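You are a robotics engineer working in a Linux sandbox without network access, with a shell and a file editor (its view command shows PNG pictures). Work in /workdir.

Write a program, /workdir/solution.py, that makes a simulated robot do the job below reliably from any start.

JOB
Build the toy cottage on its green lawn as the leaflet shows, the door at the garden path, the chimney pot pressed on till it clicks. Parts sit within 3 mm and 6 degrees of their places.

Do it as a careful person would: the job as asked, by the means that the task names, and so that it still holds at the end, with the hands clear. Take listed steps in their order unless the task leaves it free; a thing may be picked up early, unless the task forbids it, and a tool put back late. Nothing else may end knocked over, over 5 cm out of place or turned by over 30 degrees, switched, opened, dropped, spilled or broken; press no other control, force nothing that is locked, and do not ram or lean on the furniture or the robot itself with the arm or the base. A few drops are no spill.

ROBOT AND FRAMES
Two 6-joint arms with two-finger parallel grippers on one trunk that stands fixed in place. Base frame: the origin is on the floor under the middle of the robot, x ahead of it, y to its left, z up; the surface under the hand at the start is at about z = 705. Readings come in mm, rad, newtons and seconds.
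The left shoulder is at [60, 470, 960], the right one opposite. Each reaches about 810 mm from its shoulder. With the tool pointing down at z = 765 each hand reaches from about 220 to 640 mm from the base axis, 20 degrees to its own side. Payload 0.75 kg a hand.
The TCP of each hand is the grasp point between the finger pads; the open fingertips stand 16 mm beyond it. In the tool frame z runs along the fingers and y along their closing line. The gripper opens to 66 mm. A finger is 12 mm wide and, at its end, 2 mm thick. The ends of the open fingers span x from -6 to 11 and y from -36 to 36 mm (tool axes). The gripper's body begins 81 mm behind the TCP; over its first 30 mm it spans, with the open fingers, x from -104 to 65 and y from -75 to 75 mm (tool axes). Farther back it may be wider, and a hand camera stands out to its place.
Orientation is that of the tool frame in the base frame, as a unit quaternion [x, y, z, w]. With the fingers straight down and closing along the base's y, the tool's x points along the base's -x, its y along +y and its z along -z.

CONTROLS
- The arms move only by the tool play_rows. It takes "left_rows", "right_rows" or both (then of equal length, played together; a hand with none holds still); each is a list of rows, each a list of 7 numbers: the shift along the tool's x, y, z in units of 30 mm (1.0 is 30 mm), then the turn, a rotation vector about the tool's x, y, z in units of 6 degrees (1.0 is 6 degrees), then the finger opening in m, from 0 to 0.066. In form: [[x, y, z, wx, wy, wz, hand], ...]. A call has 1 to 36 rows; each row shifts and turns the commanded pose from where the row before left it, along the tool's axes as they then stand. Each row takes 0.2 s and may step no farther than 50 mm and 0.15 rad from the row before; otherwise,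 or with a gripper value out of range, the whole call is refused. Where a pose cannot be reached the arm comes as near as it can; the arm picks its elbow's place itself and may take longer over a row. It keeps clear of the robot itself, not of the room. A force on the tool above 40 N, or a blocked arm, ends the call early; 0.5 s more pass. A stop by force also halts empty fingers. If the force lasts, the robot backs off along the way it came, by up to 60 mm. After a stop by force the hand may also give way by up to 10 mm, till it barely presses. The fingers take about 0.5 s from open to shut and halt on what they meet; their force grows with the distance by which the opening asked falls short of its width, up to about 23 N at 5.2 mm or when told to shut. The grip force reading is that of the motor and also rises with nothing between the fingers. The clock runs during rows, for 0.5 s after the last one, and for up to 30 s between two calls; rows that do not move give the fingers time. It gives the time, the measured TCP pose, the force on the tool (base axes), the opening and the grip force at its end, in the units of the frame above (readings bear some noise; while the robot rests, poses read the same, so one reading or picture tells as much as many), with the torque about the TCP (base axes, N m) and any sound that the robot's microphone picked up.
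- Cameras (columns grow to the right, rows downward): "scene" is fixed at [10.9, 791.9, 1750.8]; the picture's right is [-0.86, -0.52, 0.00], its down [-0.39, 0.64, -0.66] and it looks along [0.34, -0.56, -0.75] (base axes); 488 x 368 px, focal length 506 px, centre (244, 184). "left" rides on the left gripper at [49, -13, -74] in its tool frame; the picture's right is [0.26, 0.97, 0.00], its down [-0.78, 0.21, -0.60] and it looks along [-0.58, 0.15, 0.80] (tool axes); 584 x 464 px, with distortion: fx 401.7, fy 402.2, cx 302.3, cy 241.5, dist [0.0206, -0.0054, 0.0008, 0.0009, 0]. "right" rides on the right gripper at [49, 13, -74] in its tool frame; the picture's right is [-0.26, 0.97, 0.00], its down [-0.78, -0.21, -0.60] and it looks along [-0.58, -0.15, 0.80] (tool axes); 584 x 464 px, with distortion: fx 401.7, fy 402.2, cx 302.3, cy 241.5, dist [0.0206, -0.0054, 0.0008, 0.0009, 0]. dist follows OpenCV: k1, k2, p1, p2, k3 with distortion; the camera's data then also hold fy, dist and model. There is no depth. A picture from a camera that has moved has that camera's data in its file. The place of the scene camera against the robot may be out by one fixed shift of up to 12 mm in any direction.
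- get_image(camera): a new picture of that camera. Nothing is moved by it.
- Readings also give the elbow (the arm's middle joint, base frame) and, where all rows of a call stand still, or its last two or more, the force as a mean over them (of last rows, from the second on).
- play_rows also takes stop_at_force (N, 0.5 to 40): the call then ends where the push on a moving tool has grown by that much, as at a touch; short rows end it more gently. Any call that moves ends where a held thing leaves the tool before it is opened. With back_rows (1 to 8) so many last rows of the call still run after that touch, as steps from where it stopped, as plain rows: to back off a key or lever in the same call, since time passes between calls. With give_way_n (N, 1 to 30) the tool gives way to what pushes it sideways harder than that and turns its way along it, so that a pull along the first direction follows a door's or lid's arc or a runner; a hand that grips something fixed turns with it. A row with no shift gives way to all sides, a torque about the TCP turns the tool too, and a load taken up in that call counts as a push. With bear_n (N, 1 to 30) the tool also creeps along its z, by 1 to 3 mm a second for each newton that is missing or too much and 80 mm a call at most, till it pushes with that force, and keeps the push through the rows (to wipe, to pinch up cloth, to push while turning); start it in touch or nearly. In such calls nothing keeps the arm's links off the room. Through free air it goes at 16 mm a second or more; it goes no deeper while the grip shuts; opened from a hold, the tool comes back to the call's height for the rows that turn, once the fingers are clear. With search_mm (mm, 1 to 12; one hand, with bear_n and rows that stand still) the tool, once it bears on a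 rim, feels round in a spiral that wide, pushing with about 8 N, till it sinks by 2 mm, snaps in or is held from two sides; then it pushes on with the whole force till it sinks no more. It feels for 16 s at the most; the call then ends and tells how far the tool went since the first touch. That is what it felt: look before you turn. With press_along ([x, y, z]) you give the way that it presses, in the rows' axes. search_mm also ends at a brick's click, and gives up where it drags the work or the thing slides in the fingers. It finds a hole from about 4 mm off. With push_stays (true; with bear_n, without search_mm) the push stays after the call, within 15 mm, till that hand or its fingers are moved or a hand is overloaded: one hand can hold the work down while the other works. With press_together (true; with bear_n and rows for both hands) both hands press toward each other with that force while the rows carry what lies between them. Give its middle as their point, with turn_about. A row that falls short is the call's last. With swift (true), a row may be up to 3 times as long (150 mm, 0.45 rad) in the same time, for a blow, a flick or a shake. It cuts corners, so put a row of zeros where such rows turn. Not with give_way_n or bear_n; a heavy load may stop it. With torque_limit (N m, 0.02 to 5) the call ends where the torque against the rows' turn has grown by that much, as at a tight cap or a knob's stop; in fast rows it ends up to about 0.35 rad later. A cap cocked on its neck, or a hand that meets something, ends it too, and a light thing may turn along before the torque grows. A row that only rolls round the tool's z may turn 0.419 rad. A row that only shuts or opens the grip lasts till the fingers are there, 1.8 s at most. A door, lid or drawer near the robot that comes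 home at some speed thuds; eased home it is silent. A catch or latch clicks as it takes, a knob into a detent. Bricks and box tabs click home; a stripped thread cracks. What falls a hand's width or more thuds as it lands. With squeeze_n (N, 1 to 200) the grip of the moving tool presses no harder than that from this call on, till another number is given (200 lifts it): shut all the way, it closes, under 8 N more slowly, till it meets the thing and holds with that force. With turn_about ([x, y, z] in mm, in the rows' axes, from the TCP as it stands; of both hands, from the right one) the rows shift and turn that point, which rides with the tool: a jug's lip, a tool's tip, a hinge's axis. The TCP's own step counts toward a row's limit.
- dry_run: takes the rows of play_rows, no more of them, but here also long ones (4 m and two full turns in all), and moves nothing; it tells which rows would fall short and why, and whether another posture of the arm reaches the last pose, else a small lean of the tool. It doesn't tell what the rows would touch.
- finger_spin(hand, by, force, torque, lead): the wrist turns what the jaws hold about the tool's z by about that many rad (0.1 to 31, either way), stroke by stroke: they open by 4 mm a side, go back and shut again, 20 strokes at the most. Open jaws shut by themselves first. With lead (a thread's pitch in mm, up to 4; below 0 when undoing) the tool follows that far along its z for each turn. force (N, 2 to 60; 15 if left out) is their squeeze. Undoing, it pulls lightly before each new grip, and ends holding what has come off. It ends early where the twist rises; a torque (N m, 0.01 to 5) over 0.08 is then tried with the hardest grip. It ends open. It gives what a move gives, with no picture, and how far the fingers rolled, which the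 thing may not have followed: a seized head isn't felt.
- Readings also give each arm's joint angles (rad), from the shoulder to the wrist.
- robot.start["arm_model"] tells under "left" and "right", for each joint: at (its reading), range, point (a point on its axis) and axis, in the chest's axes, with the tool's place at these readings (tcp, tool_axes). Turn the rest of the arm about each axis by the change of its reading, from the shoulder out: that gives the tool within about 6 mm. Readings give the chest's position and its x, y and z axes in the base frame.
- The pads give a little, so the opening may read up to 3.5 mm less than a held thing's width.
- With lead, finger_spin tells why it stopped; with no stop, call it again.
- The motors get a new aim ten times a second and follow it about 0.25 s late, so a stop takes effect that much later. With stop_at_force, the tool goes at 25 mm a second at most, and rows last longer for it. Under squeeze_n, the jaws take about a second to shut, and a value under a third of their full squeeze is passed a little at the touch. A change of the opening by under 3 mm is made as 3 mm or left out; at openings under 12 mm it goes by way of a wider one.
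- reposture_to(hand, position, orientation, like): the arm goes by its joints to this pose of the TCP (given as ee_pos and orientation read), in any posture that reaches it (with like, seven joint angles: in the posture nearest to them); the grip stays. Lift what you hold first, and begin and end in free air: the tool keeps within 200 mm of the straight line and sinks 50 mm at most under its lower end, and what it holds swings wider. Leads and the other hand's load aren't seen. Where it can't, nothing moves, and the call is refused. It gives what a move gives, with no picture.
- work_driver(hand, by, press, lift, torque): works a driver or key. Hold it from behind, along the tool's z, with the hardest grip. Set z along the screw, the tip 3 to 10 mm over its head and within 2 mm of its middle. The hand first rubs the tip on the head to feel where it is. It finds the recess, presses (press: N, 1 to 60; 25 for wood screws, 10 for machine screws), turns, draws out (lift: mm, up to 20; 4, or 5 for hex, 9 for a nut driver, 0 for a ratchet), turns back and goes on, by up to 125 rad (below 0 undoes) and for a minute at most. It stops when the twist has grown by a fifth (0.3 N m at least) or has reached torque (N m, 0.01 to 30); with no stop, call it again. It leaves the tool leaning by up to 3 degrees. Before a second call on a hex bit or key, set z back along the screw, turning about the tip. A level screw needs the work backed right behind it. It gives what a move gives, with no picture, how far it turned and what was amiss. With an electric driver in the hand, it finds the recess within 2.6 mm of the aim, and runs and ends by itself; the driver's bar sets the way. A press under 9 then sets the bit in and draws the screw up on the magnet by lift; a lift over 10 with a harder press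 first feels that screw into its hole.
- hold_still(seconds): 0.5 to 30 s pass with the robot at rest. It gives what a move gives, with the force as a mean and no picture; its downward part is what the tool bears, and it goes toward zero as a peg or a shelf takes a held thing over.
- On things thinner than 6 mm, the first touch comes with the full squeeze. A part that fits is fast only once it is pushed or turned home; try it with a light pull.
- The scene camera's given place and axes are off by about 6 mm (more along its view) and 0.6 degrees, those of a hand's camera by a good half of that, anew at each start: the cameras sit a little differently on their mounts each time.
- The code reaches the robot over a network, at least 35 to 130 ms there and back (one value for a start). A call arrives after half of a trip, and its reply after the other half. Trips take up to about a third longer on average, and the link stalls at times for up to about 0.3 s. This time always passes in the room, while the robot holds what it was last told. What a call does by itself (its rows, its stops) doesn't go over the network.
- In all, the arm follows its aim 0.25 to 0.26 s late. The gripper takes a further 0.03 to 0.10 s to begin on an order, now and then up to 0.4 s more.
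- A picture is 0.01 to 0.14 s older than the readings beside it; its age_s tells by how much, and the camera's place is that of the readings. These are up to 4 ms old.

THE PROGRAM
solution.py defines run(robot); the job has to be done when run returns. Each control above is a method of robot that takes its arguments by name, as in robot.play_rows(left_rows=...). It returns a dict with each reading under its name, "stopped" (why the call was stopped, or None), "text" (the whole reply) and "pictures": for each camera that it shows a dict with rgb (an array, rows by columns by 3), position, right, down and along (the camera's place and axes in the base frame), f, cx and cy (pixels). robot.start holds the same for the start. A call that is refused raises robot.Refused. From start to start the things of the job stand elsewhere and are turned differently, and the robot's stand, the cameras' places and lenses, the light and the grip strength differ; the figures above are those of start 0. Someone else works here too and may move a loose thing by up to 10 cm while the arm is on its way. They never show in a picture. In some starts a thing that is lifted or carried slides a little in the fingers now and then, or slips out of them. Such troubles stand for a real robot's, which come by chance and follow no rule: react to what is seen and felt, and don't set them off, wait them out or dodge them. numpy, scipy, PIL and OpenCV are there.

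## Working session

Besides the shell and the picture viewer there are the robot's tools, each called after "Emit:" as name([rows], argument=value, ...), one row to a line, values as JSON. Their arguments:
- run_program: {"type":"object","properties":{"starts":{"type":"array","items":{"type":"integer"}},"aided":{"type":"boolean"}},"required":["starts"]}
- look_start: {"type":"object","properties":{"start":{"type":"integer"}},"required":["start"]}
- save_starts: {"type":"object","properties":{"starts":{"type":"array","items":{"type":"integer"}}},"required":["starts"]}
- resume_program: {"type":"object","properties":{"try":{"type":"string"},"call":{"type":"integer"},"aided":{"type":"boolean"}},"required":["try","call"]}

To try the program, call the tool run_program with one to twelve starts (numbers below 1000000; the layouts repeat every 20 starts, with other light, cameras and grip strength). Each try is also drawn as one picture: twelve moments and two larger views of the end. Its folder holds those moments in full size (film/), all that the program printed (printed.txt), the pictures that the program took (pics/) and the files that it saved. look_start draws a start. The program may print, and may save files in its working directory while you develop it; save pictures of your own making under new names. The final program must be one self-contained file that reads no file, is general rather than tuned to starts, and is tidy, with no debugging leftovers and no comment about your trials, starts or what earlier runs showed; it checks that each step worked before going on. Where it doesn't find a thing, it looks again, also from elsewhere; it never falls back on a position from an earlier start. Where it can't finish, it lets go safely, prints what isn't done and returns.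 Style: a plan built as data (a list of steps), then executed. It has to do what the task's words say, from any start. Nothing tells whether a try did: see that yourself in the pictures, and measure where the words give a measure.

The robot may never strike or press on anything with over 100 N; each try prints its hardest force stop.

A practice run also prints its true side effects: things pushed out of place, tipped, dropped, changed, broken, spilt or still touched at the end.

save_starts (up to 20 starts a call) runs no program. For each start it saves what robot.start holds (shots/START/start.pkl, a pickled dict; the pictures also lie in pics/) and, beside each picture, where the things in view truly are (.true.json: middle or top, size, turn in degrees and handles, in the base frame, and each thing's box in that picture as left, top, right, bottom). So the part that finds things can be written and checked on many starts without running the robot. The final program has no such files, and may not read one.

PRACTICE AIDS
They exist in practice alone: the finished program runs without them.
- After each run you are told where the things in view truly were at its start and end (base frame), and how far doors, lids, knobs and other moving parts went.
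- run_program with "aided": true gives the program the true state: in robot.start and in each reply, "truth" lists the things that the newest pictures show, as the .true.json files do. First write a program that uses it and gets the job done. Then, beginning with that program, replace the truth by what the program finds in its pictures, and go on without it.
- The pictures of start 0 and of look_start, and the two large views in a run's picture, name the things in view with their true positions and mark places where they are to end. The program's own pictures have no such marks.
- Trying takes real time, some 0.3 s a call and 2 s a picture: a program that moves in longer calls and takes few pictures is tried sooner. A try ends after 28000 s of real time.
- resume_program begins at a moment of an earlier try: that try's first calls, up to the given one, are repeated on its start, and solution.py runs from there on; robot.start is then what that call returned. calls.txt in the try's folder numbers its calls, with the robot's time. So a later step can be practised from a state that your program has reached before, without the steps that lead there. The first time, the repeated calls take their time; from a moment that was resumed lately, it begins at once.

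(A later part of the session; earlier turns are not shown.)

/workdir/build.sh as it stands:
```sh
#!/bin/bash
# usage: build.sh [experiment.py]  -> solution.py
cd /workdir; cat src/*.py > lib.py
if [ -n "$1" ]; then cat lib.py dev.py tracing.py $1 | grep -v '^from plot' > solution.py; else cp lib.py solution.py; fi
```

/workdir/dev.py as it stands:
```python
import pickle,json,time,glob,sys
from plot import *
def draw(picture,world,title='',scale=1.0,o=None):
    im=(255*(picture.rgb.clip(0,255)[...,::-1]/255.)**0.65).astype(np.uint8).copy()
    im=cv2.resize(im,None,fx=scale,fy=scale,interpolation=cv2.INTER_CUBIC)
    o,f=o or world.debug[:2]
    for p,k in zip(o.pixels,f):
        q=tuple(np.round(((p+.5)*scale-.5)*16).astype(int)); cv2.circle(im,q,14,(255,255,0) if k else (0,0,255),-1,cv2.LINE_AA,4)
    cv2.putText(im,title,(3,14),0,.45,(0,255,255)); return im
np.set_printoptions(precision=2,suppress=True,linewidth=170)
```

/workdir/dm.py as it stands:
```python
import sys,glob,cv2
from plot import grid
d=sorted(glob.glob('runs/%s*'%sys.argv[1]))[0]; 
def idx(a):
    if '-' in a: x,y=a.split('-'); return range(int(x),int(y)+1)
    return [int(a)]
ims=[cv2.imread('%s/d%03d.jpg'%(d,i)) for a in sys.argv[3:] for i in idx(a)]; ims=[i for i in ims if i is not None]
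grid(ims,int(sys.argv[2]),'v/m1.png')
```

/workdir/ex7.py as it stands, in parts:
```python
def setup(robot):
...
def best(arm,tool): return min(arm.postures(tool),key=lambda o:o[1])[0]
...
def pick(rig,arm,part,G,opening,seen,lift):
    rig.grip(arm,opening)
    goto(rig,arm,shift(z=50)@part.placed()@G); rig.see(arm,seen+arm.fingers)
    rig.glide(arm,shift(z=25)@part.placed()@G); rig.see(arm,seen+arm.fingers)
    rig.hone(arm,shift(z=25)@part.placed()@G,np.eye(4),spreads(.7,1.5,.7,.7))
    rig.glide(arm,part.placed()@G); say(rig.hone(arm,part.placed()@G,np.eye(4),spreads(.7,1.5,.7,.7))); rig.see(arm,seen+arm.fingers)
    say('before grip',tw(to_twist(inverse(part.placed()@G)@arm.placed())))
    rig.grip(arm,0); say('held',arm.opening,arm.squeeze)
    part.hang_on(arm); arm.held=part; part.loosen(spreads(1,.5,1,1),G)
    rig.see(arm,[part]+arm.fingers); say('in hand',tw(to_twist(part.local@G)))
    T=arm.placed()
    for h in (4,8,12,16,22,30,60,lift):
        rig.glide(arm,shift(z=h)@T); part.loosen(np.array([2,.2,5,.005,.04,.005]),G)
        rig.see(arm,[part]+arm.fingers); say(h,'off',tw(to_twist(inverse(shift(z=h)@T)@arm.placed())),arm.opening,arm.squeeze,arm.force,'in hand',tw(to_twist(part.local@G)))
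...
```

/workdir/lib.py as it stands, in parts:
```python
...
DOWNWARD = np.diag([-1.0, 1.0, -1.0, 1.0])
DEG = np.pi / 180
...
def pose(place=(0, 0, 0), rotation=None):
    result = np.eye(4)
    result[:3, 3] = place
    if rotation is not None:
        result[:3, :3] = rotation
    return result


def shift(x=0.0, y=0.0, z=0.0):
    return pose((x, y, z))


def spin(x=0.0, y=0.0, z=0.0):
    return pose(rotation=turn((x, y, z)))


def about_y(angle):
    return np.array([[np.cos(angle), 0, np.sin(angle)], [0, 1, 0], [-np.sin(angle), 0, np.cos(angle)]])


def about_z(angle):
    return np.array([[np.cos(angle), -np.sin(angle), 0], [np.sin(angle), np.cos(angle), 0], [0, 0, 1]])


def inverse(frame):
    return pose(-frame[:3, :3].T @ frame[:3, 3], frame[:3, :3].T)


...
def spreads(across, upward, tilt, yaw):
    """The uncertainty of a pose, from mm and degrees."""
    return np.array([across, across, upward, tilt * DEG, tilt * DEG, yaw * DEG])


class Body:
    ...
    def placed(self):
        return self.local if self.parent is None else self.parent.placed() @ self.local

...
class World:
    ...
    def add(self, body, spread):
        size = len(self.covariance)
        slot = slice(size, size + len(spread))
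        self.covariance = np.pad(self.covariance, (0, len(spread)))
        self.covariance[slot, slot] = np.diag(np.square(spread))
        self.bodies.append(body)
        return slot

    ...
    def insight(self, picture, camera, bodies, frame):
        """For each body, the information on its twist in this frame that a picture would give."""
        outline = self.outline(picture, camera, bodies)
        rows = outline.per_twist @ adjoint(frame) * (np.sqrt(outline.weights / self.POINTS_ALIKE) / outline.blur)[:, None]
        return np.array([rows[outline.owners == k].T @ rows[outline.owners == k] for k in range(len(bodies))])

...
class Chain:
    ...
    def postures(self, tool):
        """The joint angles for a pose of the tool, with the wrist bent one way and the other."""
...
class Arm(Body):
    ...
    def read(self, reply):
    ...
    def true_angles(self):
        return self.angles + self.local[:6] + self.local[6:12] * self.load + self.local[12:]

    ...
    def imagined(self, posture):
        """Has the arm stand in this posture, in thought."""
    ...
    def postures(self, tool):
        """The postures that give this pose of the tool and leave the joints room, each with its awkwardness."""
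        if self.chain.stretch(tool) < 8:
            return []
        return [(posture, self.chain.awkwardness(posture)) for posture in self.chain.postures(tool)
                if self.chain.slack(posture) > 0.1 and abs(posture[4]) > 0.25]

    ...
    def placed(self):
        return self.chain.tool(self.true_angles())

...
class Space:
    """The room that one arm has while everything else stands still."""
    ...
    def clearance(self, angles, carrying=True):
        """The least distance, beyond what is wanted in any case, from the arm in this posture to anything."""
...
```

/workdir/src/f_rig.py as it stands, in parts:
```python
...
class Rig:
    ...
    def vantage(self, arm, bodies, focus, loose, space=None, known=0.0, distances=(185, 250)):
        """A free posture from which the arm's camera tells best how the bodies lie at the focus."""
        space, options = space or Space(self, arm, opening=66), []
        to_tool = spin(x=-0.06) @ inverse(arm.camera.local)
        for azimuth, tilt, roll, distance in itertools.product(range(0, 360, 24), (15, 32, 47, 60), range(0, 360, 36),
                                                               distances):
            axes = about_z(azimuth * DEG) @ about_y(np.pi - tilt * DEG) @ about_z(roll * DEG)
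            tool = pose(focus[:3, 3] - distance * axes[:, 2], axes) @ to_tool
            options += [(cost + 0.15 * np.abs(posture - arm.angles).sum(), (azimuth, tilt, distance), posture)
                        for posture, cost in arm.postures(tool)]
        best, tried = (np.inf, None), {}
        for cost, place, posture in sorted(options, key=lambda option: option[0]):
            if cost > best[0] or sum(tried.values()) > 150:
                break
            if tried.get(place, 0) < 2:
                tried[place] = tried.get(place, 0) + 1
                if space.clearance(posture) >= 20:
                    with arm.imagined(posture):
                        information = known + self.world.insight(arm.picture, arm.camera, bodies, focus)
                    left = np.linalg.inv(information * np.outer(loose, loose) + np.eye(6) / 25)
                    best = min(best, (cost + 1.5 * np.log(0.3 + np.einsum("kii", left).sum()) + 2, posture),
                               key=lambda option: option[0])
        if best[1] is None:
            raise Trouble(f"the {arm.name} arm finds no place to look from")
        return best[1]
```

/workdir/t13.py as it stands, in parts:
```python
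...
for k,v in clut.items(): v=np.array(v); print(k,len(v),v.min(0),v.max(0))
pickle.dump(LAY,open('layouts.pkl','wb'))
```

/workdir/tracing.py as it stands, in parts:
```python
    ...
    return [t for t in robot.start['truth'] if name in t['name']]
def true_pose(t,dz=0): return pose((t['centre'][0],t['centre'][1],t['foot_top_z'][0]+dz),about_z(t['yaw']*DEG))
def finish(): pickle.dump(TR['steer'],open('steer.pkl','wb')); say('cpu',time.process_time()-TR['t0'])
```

```bash
cd /workdir; cat > fake.py <<'E'
from fit import *
LAY=pickle.load(open('layouts.pkl','rb'))
class Fake:
    def __init__(s,n):
        s.start=pickle.load(open(f'shots/{n}/start.pkl','rb')); s.start['truth']=LAY[n]
def say(*a): print(*a)
def truth(robot,name): return [t for t in robot.start['truth'] if name in t['name']]
def true_pose(t,dz=0): return pose((t['centre'][0],t['centre'][1],t['foot_top_z'][0]+dz),about_z(t['yaw']*DEG))
def put(arm,posture): arm.angles=arm.angles+posture-arm.true_angles()
E
cat > t20.py <<'E'
from fake import *
exec(open('ex7.py').read())
rig,lawn,posts,panels,roof=setup(Fake(1)); L,R=rig.arms; loose=spreads(.3,1,.4,.4)
put(R,best(R,shift(330,-330,980)@DOWNWARD))
post=posts[1];G=shift(z=92)@spin(z=np.pi/2)@DOWNWARD@shift(x=-4); post.put(L,inverse(G),loose); L.held=post
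S=lawn.placed()@shift(-55,40,0); put(L,best(L,shift(z=40)@S@G))
sp=Space(rig,R,opening=66); to_tool=spin(x=-0.06)@inverse(R.camera.local)
t=time.time()
for az in range(0,360,24):
    row=[]
    for tilt in (15,32,47,60,70):
        c=[-99]
        for roll in range(0,360,36):
            axes=about_z(az*DEG)@about_y(np.pi-tilt*DEG)@about_z(roll*DEG); tool=pose(S[:3,3]-250*axes[:,2],axes)@to_tool
            c+=[sp.clearance(p) for p,_ in R.postures(tool)]
        row.append(max(c))
    print(az,np.array(row))
print(time.time()-t)
E
python3 t20.py
```

```text
0 [-18.84   6.     0.6  -33.49 -69.78]
24 [ -9.82  -0.53  -4.87   3.35 -24.02]
48 [-5.5  -0.89 22.15 30.   12.32]
72 [-13.24  -2.35  13.11  30.    21.92]
96 [-22.06  -2.88  21.81  30.    21.53]
120 [-22.19  -3.38   5.18  16.73  17.44]
144 [-39.11 -32.53 -99.   -99.   -99.  ]
168 [-99 -99 -99 -99 -99]
192 [-99 -99 -99 -99 -99]
216 [-99 -99 -99 -99 -99]
240 [-99 -99 -99 -99 -99]
264 [-99 -99 -99 -99 -99]
288 [-99 -99 -99 -99 -99]
312 [-99 -99 -99 -99 -99]
336 [-24.77 -99.   -99.   -99.   -99.  ]
0.20988011360168457
```

```bash
cd /workdir; python3 - <<'E'
s=open('src/f_rig.py').read()
i=s.index("        best, tried = (np.inf, None), {}"); j=s.index("        if best[1] is None:")
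s=s[:i]+'''        best, tried = (np.inf, None), set()
        for cost, place, posture in sorted(options, key=lambda option: option[0]):
            if cost > best[0] or len(tried) > 60:
                break
            if place not in tried and space.clearance(posture) >= 19:
                tried.add(place)
                with arm.imagined(posture):
                    information = known + self.world.insight(arm.picture, arm.camera, bodies, focus)
                left = np.linalg.inv(information * np.outer(loose, loose) + np.eye(6) / 25)
                best = min(best, (cost + 1.5 * np.log(1 + 3 * np.einsum("kii", left).sum()), posture),
                           key=lambda option: option[0])
'''+s[j:]
s=s.replace("(15, 32, 47, 60)","(15, 32, 46, 57, 67)")
open('src/f_rig.py','w').write(s)
s=open('ex7.py').read()
s=s.replace("for h in (4,8,12,16,22,30,60,lift):","for h in (10,25,lift):")
open('ex7.py','w').write(s)
E
./build.sh ex7.py
```

```text
(no output)
```

Emit:
run_program(starts=[1], aided=true)

```text
start 1: the program ran to its end; ended at 101 s after 86 calls; force stops 0; side effects: cottage front is still touched; picture: runs/010_start1/film.png
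truly, at the start (base frame, mm): cottage lawn middle [355.0, 84.0, 716.0], turned -83.0 degrees; grooved corner post middle [253.0, 271.0, 760.0], turned -93.0 degrees; grooved corner post middle [305.0, 268.0, 760.0], turned -93.0 degrees; grooved corner post middle [357.0, 266.0, 760.0], turned -93.0 degrees; grooved corner post middle [409.0, 263.0, 760.0], turned -93.0 degrees; cottage blue window panel middle [365.0, 406.0, 748.0], turned -93.0 degrees; cottage short side panel middle [257.0, 411.0, 748.0], turned -93.0 degrees; cottage short side panel middle [419.0, 403.0, 748.0], turned -93.0 degrees; cottage yellow door panel middle [311.0, 408.0, 748.0], turned -93.0 degrees; cottage roof middle [305.0, -269.0, 752.0], turned 138.0 degrees; chimney pot middle [347.0, -426.0, 714.0], turned 89.0 degrees; wooden play tray middle [336.0, 362.0, 716.0], turned -93.0 degrees; blue stacking ring middle [535.0, -170.0, 714.0], turned -90.0 degrees; wooden play tray middle [314.0, -242.0, 712.0], turned -88.0 degrees; green stacking ring middle [615.0, -115.0, 714.0], turned -90.0 degrees; leaflet middle [655.0, 186.0, 838.0], turned -87.0 degrees
truly, at the end (base frame, mm): cottage lawn middle [355.0, 84.0, 716.0], turned -83.0 degrees; grooved corner post middle [253.0, 271.0, 760.0], turned -93.0 degrees; grooved corner post middle [388.0, 144.0, 761.0], turned -83.0 degrees; grooved corner post middle [357.0, 266.0, 760.0], turned -93.0 degrees; grooved corner post middle [409.0, 263.0, 760.0], turned -93.0 degrees; cottage blue window panel middle [365.0, 406.0, 748.0], turned -93.0 degrees; cottage short side panel middle [257.0, 411.0, 748.0], turned -93.0 degrees; cottage short side panel middle [419.0, 403.0, 748.0], turned -93.0 degrees; cottage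 yellow door panel middle [384.0, 187.0, 955.0], turned 178.0 degrees; cottage roof middle [305.0, -269.0, 752.0], turned 138.0 degrees; chimney pot middle [347.0, -426.0, 714.0], turned 89.0 degrees; wooden play tray middle [314.0, -242.0, 712.0], turned -88.0 degrees; wooden play tray middle [336.0, 362.0, 716.0], turned -93.0 degrees; leaflet middle [655.0, 186.0, 838.0], turned -87.0 degrees; blue cylinder block middle [558.0, -293.0, 724.0], turned -73.0 degrees; green hexagon block middle [558.0, -399.0, 724.0], turned -39.0 degrees
```

```bash
cd /workdir; tail -n +12 runs/010_start1/trace.txt | cut -c1-170; python3 dm.py 010 4 14-21 24 26 28-33
```

```text
in hand [ 0.5   0.13  0.39 -0.31 -0.11  0.13]
  match d009 call 16 left post 0.72/99 finger 0.83/60 finger 0.88/72
10 off [ 0.54  0.32  1.69 -0.08  0.16 -0.42] 19.1 33.0 [-1.4  1.4 -8.7] in hand [ 0.25  0.2   0.67 -0.42  0.73  0.05]
  match d010 call 18 left post 0.77/96 finger 0.93/60 finger 0.89/72
25 off [ 0.4   0.6   0.18  0.1  -0.08  0.13] 19.1 32.9 [-0.6  0.8 -9.7] in hand [ 0.36  0.19  0.51 -0.28  0.47 -0.15]
  match d011 call 20 left post 0.90/90 finger 0.97/60 finger 0.90/72
120 off [ 0.64  0.23  0.48 -0.18 -0.14 -0.11] 19.1 33.3 [ 0.2  0.7 -8.5] in hand [ 0.23  0.18  0.72 -0.36  0.54 -0.03]
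  match d012 call 23 right lawn 0.99/209 finger 1.00/71 finger 1.00/68
  match d013 call 28 right post 0.96/95 finger 1.00/6 finger 1.00/13
in hand [   5.14    0.74   92.44  126.97 -127.02    0.32] 19.1
  match d014 call 34 right lawn 0.99/189 post 0.97/73
  match d015 call 35 left lawn 1.00/53 post 0.60/114
True [ 0.14 -0.34 -0.28  0.01 -0.02  0.17] [1.09 1.08 0.91 0.26 0.27 0.47]
  match d016 call 41 right lawn 1.00/185 post 0.96/73
  match d017 call 42 left lawn 1.00/61 post 0.62/114
True [-0.06  0.18  0.24 -0.04  0.02  0.25] [0.68 0.67 0.61 0.22 0.22 0.39]
0 [-0.67 -0.39  0.51 -0.1   0.1   0.05] [ 2.4 -1.3  5.4] 19.1
-4 [-0.09 -0.15 -3.96 -0.06  0.06 -0.08] [ 1.8 -2.   5.2] 19.1
-8 [-0.06 -0.43 -8.02 -0.11  0.1  -0.09] [ 1.1 -0.8  4.8] 19.1
-12 [ -0.28   0.13 -12.27  -0.14   0.13  -0.04] [ 0.4 -2.4  5.1] 19.1
-16 [ -0.42  -0.35 -15.94  -0.12   0.08  -0.06] [ 2.8 -1.8  4.7] 19.1
-20 [  0.58   0.77 -15.95   0.1   -0.17  -0.05] [ 3.8 -2.5 15.1] 19.1
-24 [  1.93   2.79 -16.46   0.46  -0.59   0.03] [ 2.  -1.4 20.2] 19.1
  match d018 call 52 right lawn 0.99/185 post 0.92/47
  match d019 call 53 left lawn 1.00/67 post 0.76/101
-24 [ -0.37   1.   -15.22  -0.71   0.85  -0.08]
  match d020 call 56 right lawn 1.00/186 post 0.73/54
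  match d021 call 57 left lawn 0.93/60 post 0.38/49
seated [ -1.67   0.17 -24.86  -0.49   0.76  -0.28] [0.48 0.64 0.64 0.51 0.36 0.85]
  match d022 call 62 left post 0.00/0 post 1.00/1 post 0.70/66 post 0.00/0 white 0.51/56 yellow 0.78/95 blue 0.52/63 white 0.64/47 finger 1.00/87 finger 0.99/82
  match d023 call 64 left post 0.00/0 post 0.00/0 post 0.66/55 post 0.00/0 white 0.47/54 yellow 0.78/117 blue 0.38/49 white 1.00/9 finger 0.98/87 finger 0.79/82
True
  match d024 call 67 left post 0.00/0 post 0.00/0 post 0.58/45 post 0.00/0 white 0.21/33 yellow 0.68/141 blue 0.12/34 white 0.00/0 finger 0.85/87 finger 0.48/82
before grip [ 0.15 -0.22  1.21 -0.05 -0.09  0.29]
held 4.0 32.9
  match d025 call 69 left yellow 0.71/75 finger 0.77/60 finger 0.58/44
in hand [ 0.56  0.06 -1.32 -0.47 -0.01 -0.28]
  match d026 call 71 left yellow 0.71/75 finger 0.79/60 finger 0.59/44
10 off [ 0.58  0.61 -0.72 -0.1   0.23 -0.06] 4.0 32.7 [-1.  -0.2 -9.6] in hand [ 0.56  0.03 -1.34 -0.28  0.49 -0.26]
  match d027 call 73 left yellow 0.73/74 finger 0.82/60 finger 0.64/44
25 off [ 0.27  0.24 -0.48 -0.22 -0.04 -0.05] 4.0 33.0 [-0.5 -1.5 -9.6] in hand [ 0.56  0.02 -1.38 -0.2   0.66 -0.25]
  match d028 call 75 left yellow 0.69/74 finger 0.82/60 finger 0.89/44
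120 off [0.8  0.11 0.45 0.15 0.16 0.24] 4.0 33.6 [ 0.3 -0.7 -9.5] in hand [ 0.56  0.04 -1.25 -0.25  1.04 -0.24]
  match d029 call 79 right yellow 0.94/78 finger 0.92/13 finger 1.00/18
in hand [  3.86   0.21  70.    -0.15 179.47  -0.43] 4.0
  match d030 call 81 right yellow 0.97/92 finger 1.00/4 finger 1.00/23
in hand [  3.63  -0.01  70.27   0.3  179.35  -0.11] 4.0
  match d031 call 83 right yellow 0.97/94 finger 0.96/23 finger 1.00/4
in hand [  4.22  -0.18  70.24  -0.14 179.88   0.09] 4.0
  match d032 call 85 right yellow 0.95/114 finger 0.77/12 finger 0.82/10
in hand [   4.56   -0.04   70.22    0.16 -179.98   -0.22] 4.0
cpu 5.152954941[ WARN:0@0.027] global loadsave.cpp:275 findDecoder imread_('runs/010_start1/d033.jpg'): can't open/read file: check file path/integrity
```

View /workdir/v/m1.png

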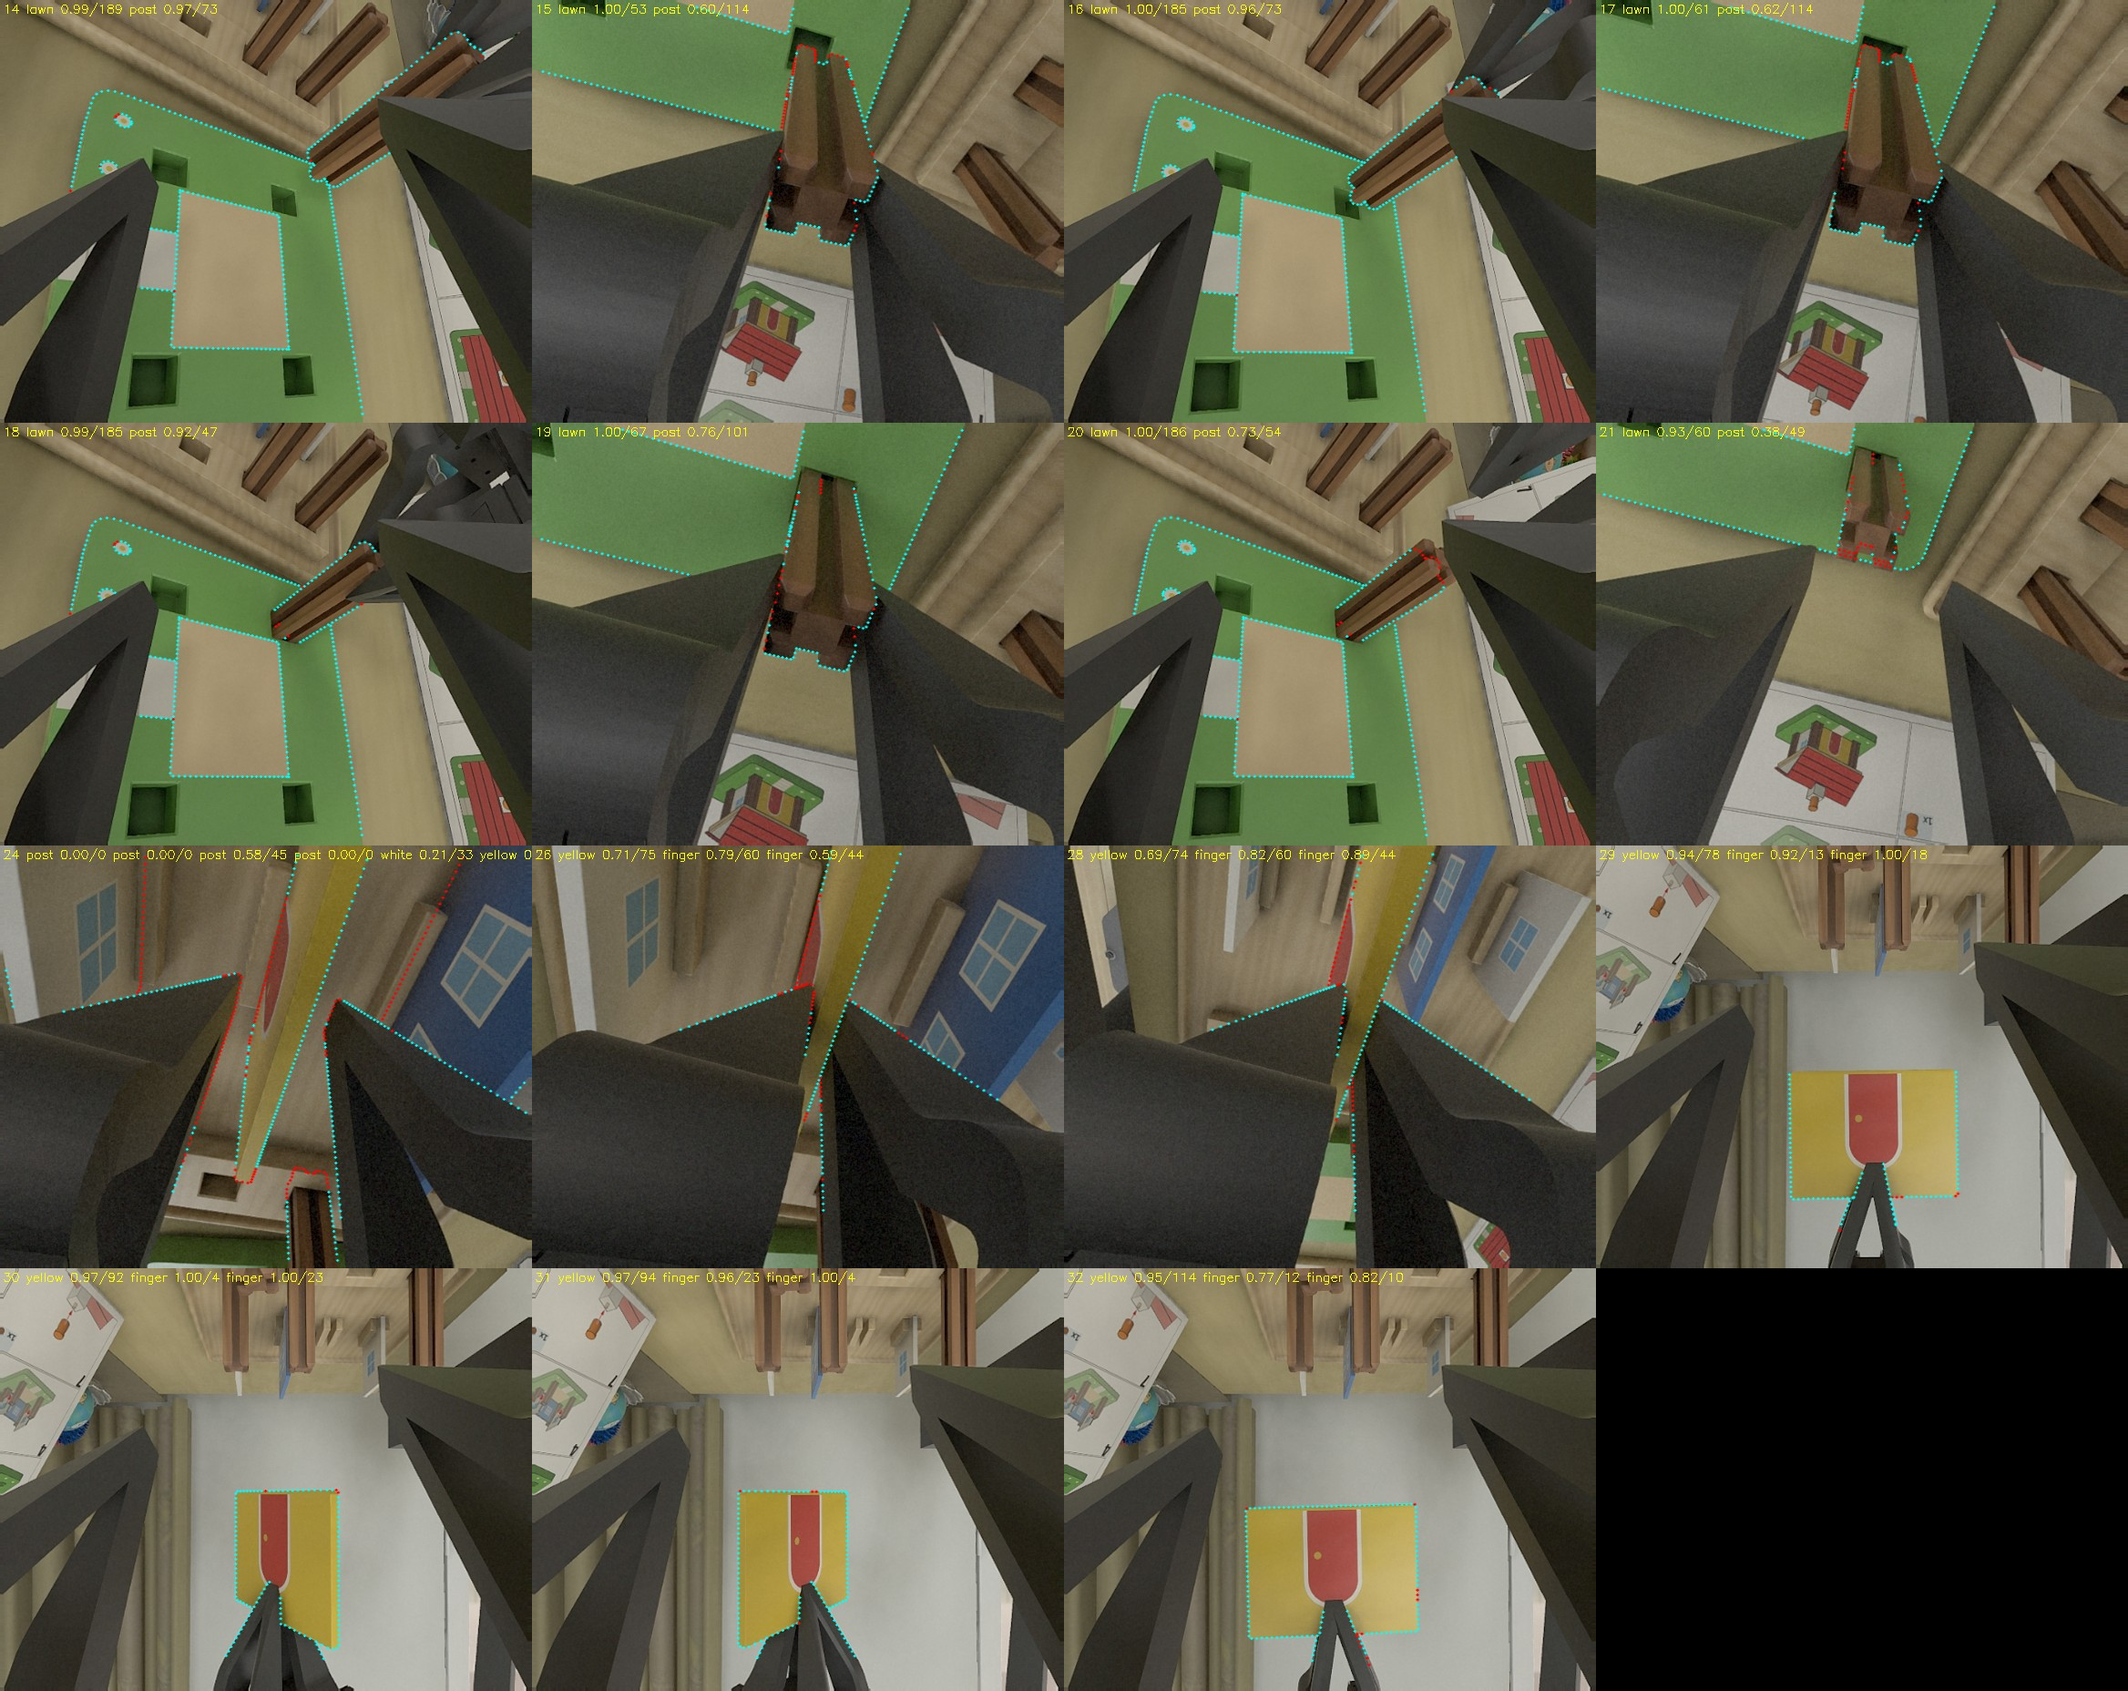

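```bash
cd /workdir && ls && wc -l src/*.py && cat src/a_geometry.py src/b_colour.py
```

```text
build.sh
camtrue.pkl
dev.py
dm.py
ex1.py
ex2.py
ex3.py
ex4.py
ex5.py
ex6.py
ex7.py
fake.py
fit.py
kin.py
layouts.pkl
lib.py
lib0.py
mont.py
pics
plot.py
runs
shapes0.py
shots
solution.py
src
start0
t1.py
t10.py
t11.py
t12.py
t13.py
t14.py
t15.py
t16.py
t17.py
t18.py
t19.py
t2.py
t20.py
t3.py
t4.py
t5.py
t6.py
t7.py
t8.py
t9.py
tracing.py
v
  200 src/a_geometry.py
  102 src/b_colour.py
  215 src/c_world.py
   55 src/d_shapes.py
  182 src/e_arm.py
  233 src/f_rig.py
  987 total
"""Builds the toy cottage with two soft arms, steered by their hand cameras.

One filter holds the poses of all parts and the calibration of both arms; each picture is matched,
edge by edge, against solid models of the parts. One hand works while the other one watches.
Lengths are in mm; a pose is a 4 x 4 matrix; a twist is a shift followed by a rotation vector.
"""
import itertools
from collections import namedtuple
from contextlib import contextmanager

import cv2
import numpy as np
from scipy.spatial import ConvexHull
from scipy.spatial.transform import Rotation

UP = np.array([0.0, 0.0, 1.0])
DOWNWARD = np.diag([-1.0, 1.0, -1.0, 1.0])
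DEG = np.pi / 180


class Trouble(Exception):
    """A step did not work."""


# ---------------------------------------------------------------- poses

def turn(vector):
    return cv2.Rodrigues(np.asarray(vector, float))[0]


def turn_vector(matrix):
    return Rotation.from_matrix(matrix).as_rotvec()


def pose(place=(0, 0, 0), rotation=None):
    result = np.eye(4)
    result[:3, 3] = place
    if rotation is not None:
        result[:3, :3] = rotation
    return result


def shift(x=0.0, y=0.0, z=0.0):
    return pose((x, y, z))


def spin(x=0.0, y=0.0, z=0.0):
    return pose(rotation=turn((x, y, z)))


def about_y(angle):
    return np.array([[np.cos(angle), 0, np.sin(angle)], [0, 1, 0], [-np.sin(angle), 0, np.cos(angle)]])


def about_z(angle):
    return np.array([[np.cos(angle), -np.sin(angle), 0], [np.sin(angle), np.cos(angle), 0], [0, 0, 1]])


def inverse(frame):
    return pose(-frame[:3, :3].T @ frame[:3, 3], frame[:3, :3].T)


def apply(frame, points):
    return np.asarray(points, float) @ frame[:3, :3].T + frame[:3, 3]


def from_twist(twist):
    return pose(twist[:3], turn(twist[3:]))


def to_twist(frame):
    return np.r_[frame[:3, 3], turn_vector(frame[:3, :3])]


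def adjoint(frame):
    """Maps a twist in the frame's own axes to one in its parent's."""
    result = np.zeros((6, 6))
    result[:3, :3] = result[3:, 3:] = frame[:3, :3]
    result[:3, 3:] = np.cross(frame[:3, 3], frame[:3, :3].T).T
    return result


def blend(first, second, share):
    step = turn_vector(second[:3, :3] @ first[:3, :3].T)
    return pose(first[:3, 3] + share * (second[:3, 3] - first[:3, 3]), turn(share * step) @ first[:3, :3])


def gap(first, second):
    """The distance and the angle between two poses."""
    twist = to_twist(inverse(first) @ second)
    return np.linalg.norm(twist[:3]), np.linalg.norm(twist[3:])


def yaw_of(frame):
    return np.arctan2(frame[1, 0], frame[0, 0])


def unit(vector):
    return vector / np.maximum(np.linalg.norm(vector, axis=-1, keepdims=True), 1e-12)


# ---------------------------------------------------------------- shapes

class Solid:
    """A convex piece of one colour. Its outline is matched in pictures if it has a weight."""

    def __init__(self, points, colour, weight=1.0):
        self.points = np.asarray(points, float)
        self.colour, self.weight = colour, weight
        hull = ConvexHull(self.points)
        _, first, face = np.unique(np.round(hull.equations, 4) + 0.0, axis=0, return_index=True,
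                                   return_inverse=True)
        self.planes = hull.equations[first]
        self.edges = [(*self.points[np.delete(hull.simplices[i], k)], hull.equations[i, :3], hull.equations[j, :3])
                      for i in range(len(face)) for k, j in enumerate(hull.neighbors[i])
                      if i < j and face[i] != face[j]]


class Shape:
    """Solids that move as one."""

    def __init__(self, solids):
        self.solids = solids
        self.planes = np.vstack([s.planes for s in solids])
        self.starts = np.cumsum([0] + [len(s.planes) for s in solids[:-1]])
        self.colours = np.array([COLOURS.index(s.colour) for s in solids])
        self.weights = np.array([s.weight for s in solids])
        self.middles = np.array([s.points.mean(0) for s in solids])
        self.edges = np.array([e for s in solids for e in s.edges])
        self.owners = np.repeat(np.arange(len(solids)), [len(s.edges) for s in solids])
        self.points = np.vstack([s.points for s in solids])
        self.low, self.high = self.points.min(0), self.points.max(0)
        self.middle = (self.low + self.high) / 2
        self.radius = np.linalg.norm(self.points - self.middle, axis=1).max()
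        beads = np.vstack([np.linspace(a, b, int(np.linalg.norm(b - a) / 4) + 2) for a, b in self.edges[:, :2]])
        self.beads = beads[np.unique(np.round(beads / 7), axis=0, return_index=True)[1]]

    def distances(self, points):
        """About how far each point lies outside the shape."""
        return np.maximum.reduceat(self.planes[:, :3] @ points.T + self.planes[:, 3:], self.starts).min(0)

    def distance(self, other, placed, enough):
        """About how far another shape, placed so in this one's frame, is from it. It tells no more than enough."""
        least = enough
        if np.linalg.norm(apply(placed, other.middle) - self.middle) < self.radius + other.radius + enough:
            for one, beads in ((self, apply(placed, other.beads)), (other, apply(inverse(placed), self.beads))):
                beads = beads[((beads > one.low - enough) & (beads < one.high + enough)).all(1)]
                least = min(least, one.distances(beads).min()) if len(beads) else least
        return least

    def cast(self, origin, rays):
        """How far each unit ray goes before it meets the shape, and the colour that it meets."""
        far, colour = np.full(len(rays), np.inf), np.zeros(len(rays), int)
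        to_middle = self.middle - origin
        near = np.flatnonzero(to_middle @ to_middle - np.maximum(rays @ to_middle, 0) ** 2 < self.radius ** 2)
        if len(near):
            slope = self.planes[:, :3] @ rays[near].T + 1e-12
            reach = -(self.planes[:, :3] @ origin + self.planes[:, 3])[:, None] / slope
            enter = np.maximum.reduceat(np.where(slope < 0, reach, -np.inf), self.starts)
            leave = np.minimum.reduceat(np.where(slope > 0, reach, np.inf), self.starts)
            enter[(enter > leave) | (enter < 1)] = np.inf
            far[near], colour[near] = enter.min(0), self.colours[enter.argmin(0)]
        return far, colour

    def outline(self, eye, angle):
        """Points on the solids' outlines, about that angle apart as seen from the eye.

        Gives the points, the outward normals of their planes of sight, their colours and weights.
        """
        first, last, one, other = self.edges.transpose(1, 0, 2)
        sight = first - eye
        keep = ((sight * one).sum(1) * (sight * other).sum(1) < 0) & (self.weights[self.owners] > 0)
        first, last, owners = first[keep], last[keep], self.owners[keep]
        normals = unit(np.cross(first - eye, last - first))
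        normals *= -np.sign(((self.middles[owners] - eye) * normals).sum(1))[:, None]
        span = np.linalg.norm(unit(first - eye) - unit(last - eye), axis=1) / angle
        counts = np.maximum(np.round(span), 1).astype(int)
        edge = np.repeat(np.arange(len(counts)), counts)
        share = (np.arange(len(edge)) - np.repeat(np.cumsum(counts) - counts, counts) + 0.5) / counts[edge]
        points = first[edge] + share[:, None] * (last - first)[edge]
        weights = self.weights[owners] * np.minimum(span / counts, 1)
        return points, normals[edge], self.colours[owners][edge], weights[edge]


def box(xs, ys, zs):
    return np.array(list(itertools.product(xs, ys, zs)), float)


def disc(radius, heights, x=0.0, y=0.0, sides=24):
    angles = np.arange(sides) * 2 * np.pi / sides
    radius = radius * 2 / (1 + np.cos(np.pi / sides))
    return np.array([(x + radius * np.cos(a), y + radius * np.sin(a), z) for a in angles for z in heights])


def rounded(half_x, half_y, radius, heights):
    return np.vstack([disc(radius, heights, x * (half_x - radius), y * (half_y - radius), 20)
                      for x, y in CORNERS])


CORNERS = ((1, 1), (-1, 1), (-1, -1), (1, -1))


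# ---------------------------------------------------------------- colours

# For each colour: its means of log(R/G), log(B/G) and log(brightness / that of the wood around),
# and their spreads.
COLOUR_MODEL = {
    "wood": [((0.10, -0.50, -0.05), (0.07, 0.09, 0.30)), ((0.20, -0.45, 0.0), (0.07, 0.09, 0.25)),
             ((0.24, -0.62, -0.6), (0.08, 0.12, 0.30))],
    "green": [((-0.50, -0.85, -0.2), (0.13, 0.15, 0.35)), ((-0.55, -1.1, -1.0), (0.16, 0.25, 0.5)),
              ((-0.35, -0.6, 0.0), (0.08, 0.15, 0.3))],
    "brown": [((0.45, -0.55, -0.75), (0.11, 0.15, 0.35)), ((0.35, -0.32, -0.35), (0.08, 0.10, 0.25)),
              ((0.5, -0.6, -1.4), (0.16, 0.2, 0.4))],
    "white": [((0.02, -0.13, 0.2), (0.07, 0.10, 0.25)), ((0.10, -0.22, -0.15), (0.07, 0.08, 0.2))],
    "black": [((0.0, -0.12, -1.1), (0.08, 0.14, 0.45))],
    "blue": [((-0.65, 0.42, -0.5), (0.25, 0.15, 0.4)), ((-0.25, 0.2, -0.4), (0.15, 0.12, 0.4))],
    "yellow": [((0.2, -1.3, 0.0), (0.08, 0.28, 0.35))],
    "red": [((1.0, -0.18, -0.45), (0.2, 0.13, 0.35)), ((0.5, -0.05, 0.1), (0.17, 0.08, 0.3))],
    "orange": [((0.55, -1.1, -0.1), (0.11, 0.25, 0.4))],
    "other": [((0.0, -0.4, -0.4), (1.2, 1.2, 1.5))],
}
COLOURS = list(COLOUR_MODEL)
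COLOUR_LOW, COLOUR_HIGH, COLOUR_BINS = np.array([-1.4, -2.2, -2.4]), np.array([1.6, 1.0, 1.2]), (100, 80, 24)


def colour_table():
    """The chance of each colour, over a grid of colour features."""
    grid = np.stack(np.meshgrid(*[low + (np.arange(n) + 0.5) * (high - low) / n for low, high, n
                                  in zip(COLOUR_LOW, COLOUR_HIGH, COLOUR_BINS)], indexing="ij"), -1)
    table = np.stack([np.mean([(1 + (((grid - mean) / spread) ** 2).sum(-1) / 8) ** -5.5 / np.prod(spread)
                               for mean, spread in modes], 0) for modes in COLOUR_MODEL.values()], -1)
    return (table / table.sum(-1, keepdims=True)).reshape(-1, len(COLOURS)).astype(np.float32)


COLOUR_TABLE = colour_table()


def colour_features(rgb):
    logs = np.log(np.maximum(rgb, 0) + 3)
    return np.stack([logs[..., 0] - logs[..., 1], logs[..., 2] - logs[..., 1],
                     np.log(np.maximum(rgb, 0) @ np.float32([0.4, 0.45, 0.15]) + 3)], -1)


class Picture:
    """An undistorted picture with the means to read colours and edges from it."""

    def __init__(self, data):
        self.rgb = np.asarray(data["rgb"], np.float32)
        self.focal = np.array([data["f"], data.get("fy", data["f"])])
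        self.centre = np.array([data["cx"], data["cy"]])
        self.size = np.array(self.rgb.shape[1::-1])
        if "dist" in data:
            lens = np.array([[self.focal[0], 0, self.centre[0]], [0, self.focal[1], self.centre[1]], [0, 0, 1]])
            maps = cv2.initUndistortRectifyMap(lens, np.asarray(data["dist"], float), None, lens,
                                               tuple(map(int, self.size)), cv2.CV_32FC1)
            self.rgb = cv2.remap(self.rgb, *maps, cv2.INTER_CUBIC, borderMode=cv2.BORDER_REPLICATE)
        axes = np.column_stack([data["right"], data["down"], data["along"]])
        self.given = pose(data["position"], Rotation.from_matrix(axes).as_matrix())
        self.smooth = cv2.GaussianBlur(self.rgb, (0, 0), 1.2)
        u, v, light = colour_features(self.smooth[::4, ::4]).reshape(-1, 3).T
        wood = (u > -0.05) & (u < 0.32) & (v > -0.7) & (v < -0.3)
        level = np.percentile(light[wood], 65) if wood.mean() > 0.04 else np.percentile(light, 85)
        self.origin = COLOUR_LOW + (0, 0, level)

    def cells(self, rgb):
        """The rows of the colour table for these RGB values."""
        cell = (colour_features(rgb) - self.origin) / (COLOUR_HIGH - COLOUR_LOW) * COLOUR_BINS
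        return np.ravel_multi_index(tuple(np.moveaxis(cell.astype(int), -1, 0)), COLOUR_BINS, mode="clip")

    def chances(self):
        return COLOUR_TABLE[self.cells(self.smooth)]

    def project(self, points):
        return points[..., :2] / np.maximum(points[..., 2:], 1e-3) * self.focal + self.centre

    def rays(self, pixels):
        flat = (np.asarray(pixels, float) - self.centre) / self.focal
        return unit(np.concatenate([flat, np.ones_like(flat[..., :1])], -1))

    def holds(self, pixels, margin=6):
        return ((pixels > margin) & (pixels < self.size - 1 - margin)).all(-1)

    def find_edges(self, pixels, normals, inner, outer, reach, keep=3):
        """For each outline point, the offsets along its normal of the edges that suit it best, and how well."""
        steps = np.arange(-reach - 4, reach + 5)
        lines = pixels[:, None] + steps[:, None] * normals[:, None]
        along = normals[:, None, ::-1] * (1, -1)
        profile = np.mean([cv2.remap(self.rgb, (lines + k * along).astype(np.float32), None, cv2.INTER_LINEAR,
                                     borderMode=cv2.BORDER_REPLICATE) for k in (-2, -1, 0, 1, 2)], 0)
        calm = cv2.GaussianBlur(profile, (5, 1), 0.8)
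        slope = np.linalg.norm(calm[:, 2:] - calm[:, :-2], axis=2)
        before, here, after = slope[:, 2:-4], slope[:, 3:-3], slope[:, 4:-2]
        offsets = steps[4:-4] + np.clip((before - after) / (2 * (before - 2 * here + after) - 1e-6), -0.5, 0.5)
        cells = self.cells(cv2.blur(profile, (3, 1)))
        inside, outside = cells[:, 1:-7], cells[:, 7:-1]
        own = COLOUR_TABLE[inside, inner[:, None]] - COLOUR_TABLE[outside, inner[:, None]]
        behind = COLOUR_TABLE[outside, outer[:, None]] - COLOUR_TABLE[inside, outer[:, None]]
        suits = np.clip(own, 0, 1) ** 0.5 * (0.7 + 0.3 * np.clip(behind, -1, 1))
        contrast = here / (calm[:, 4:-4].mean(2) + 15)
        suits *= np.clip(contrast / 0.12 - 0.3, 0, 1) * (here >= before) * (here > after) * self.holds(lines[:, 4:-4], 4)
        best = np.argsort(-suits, axis=1)[:, :keep]
        return np.take_along_axis(offsets, best, 1), np.take_along_axis(suits, best, 1)
```

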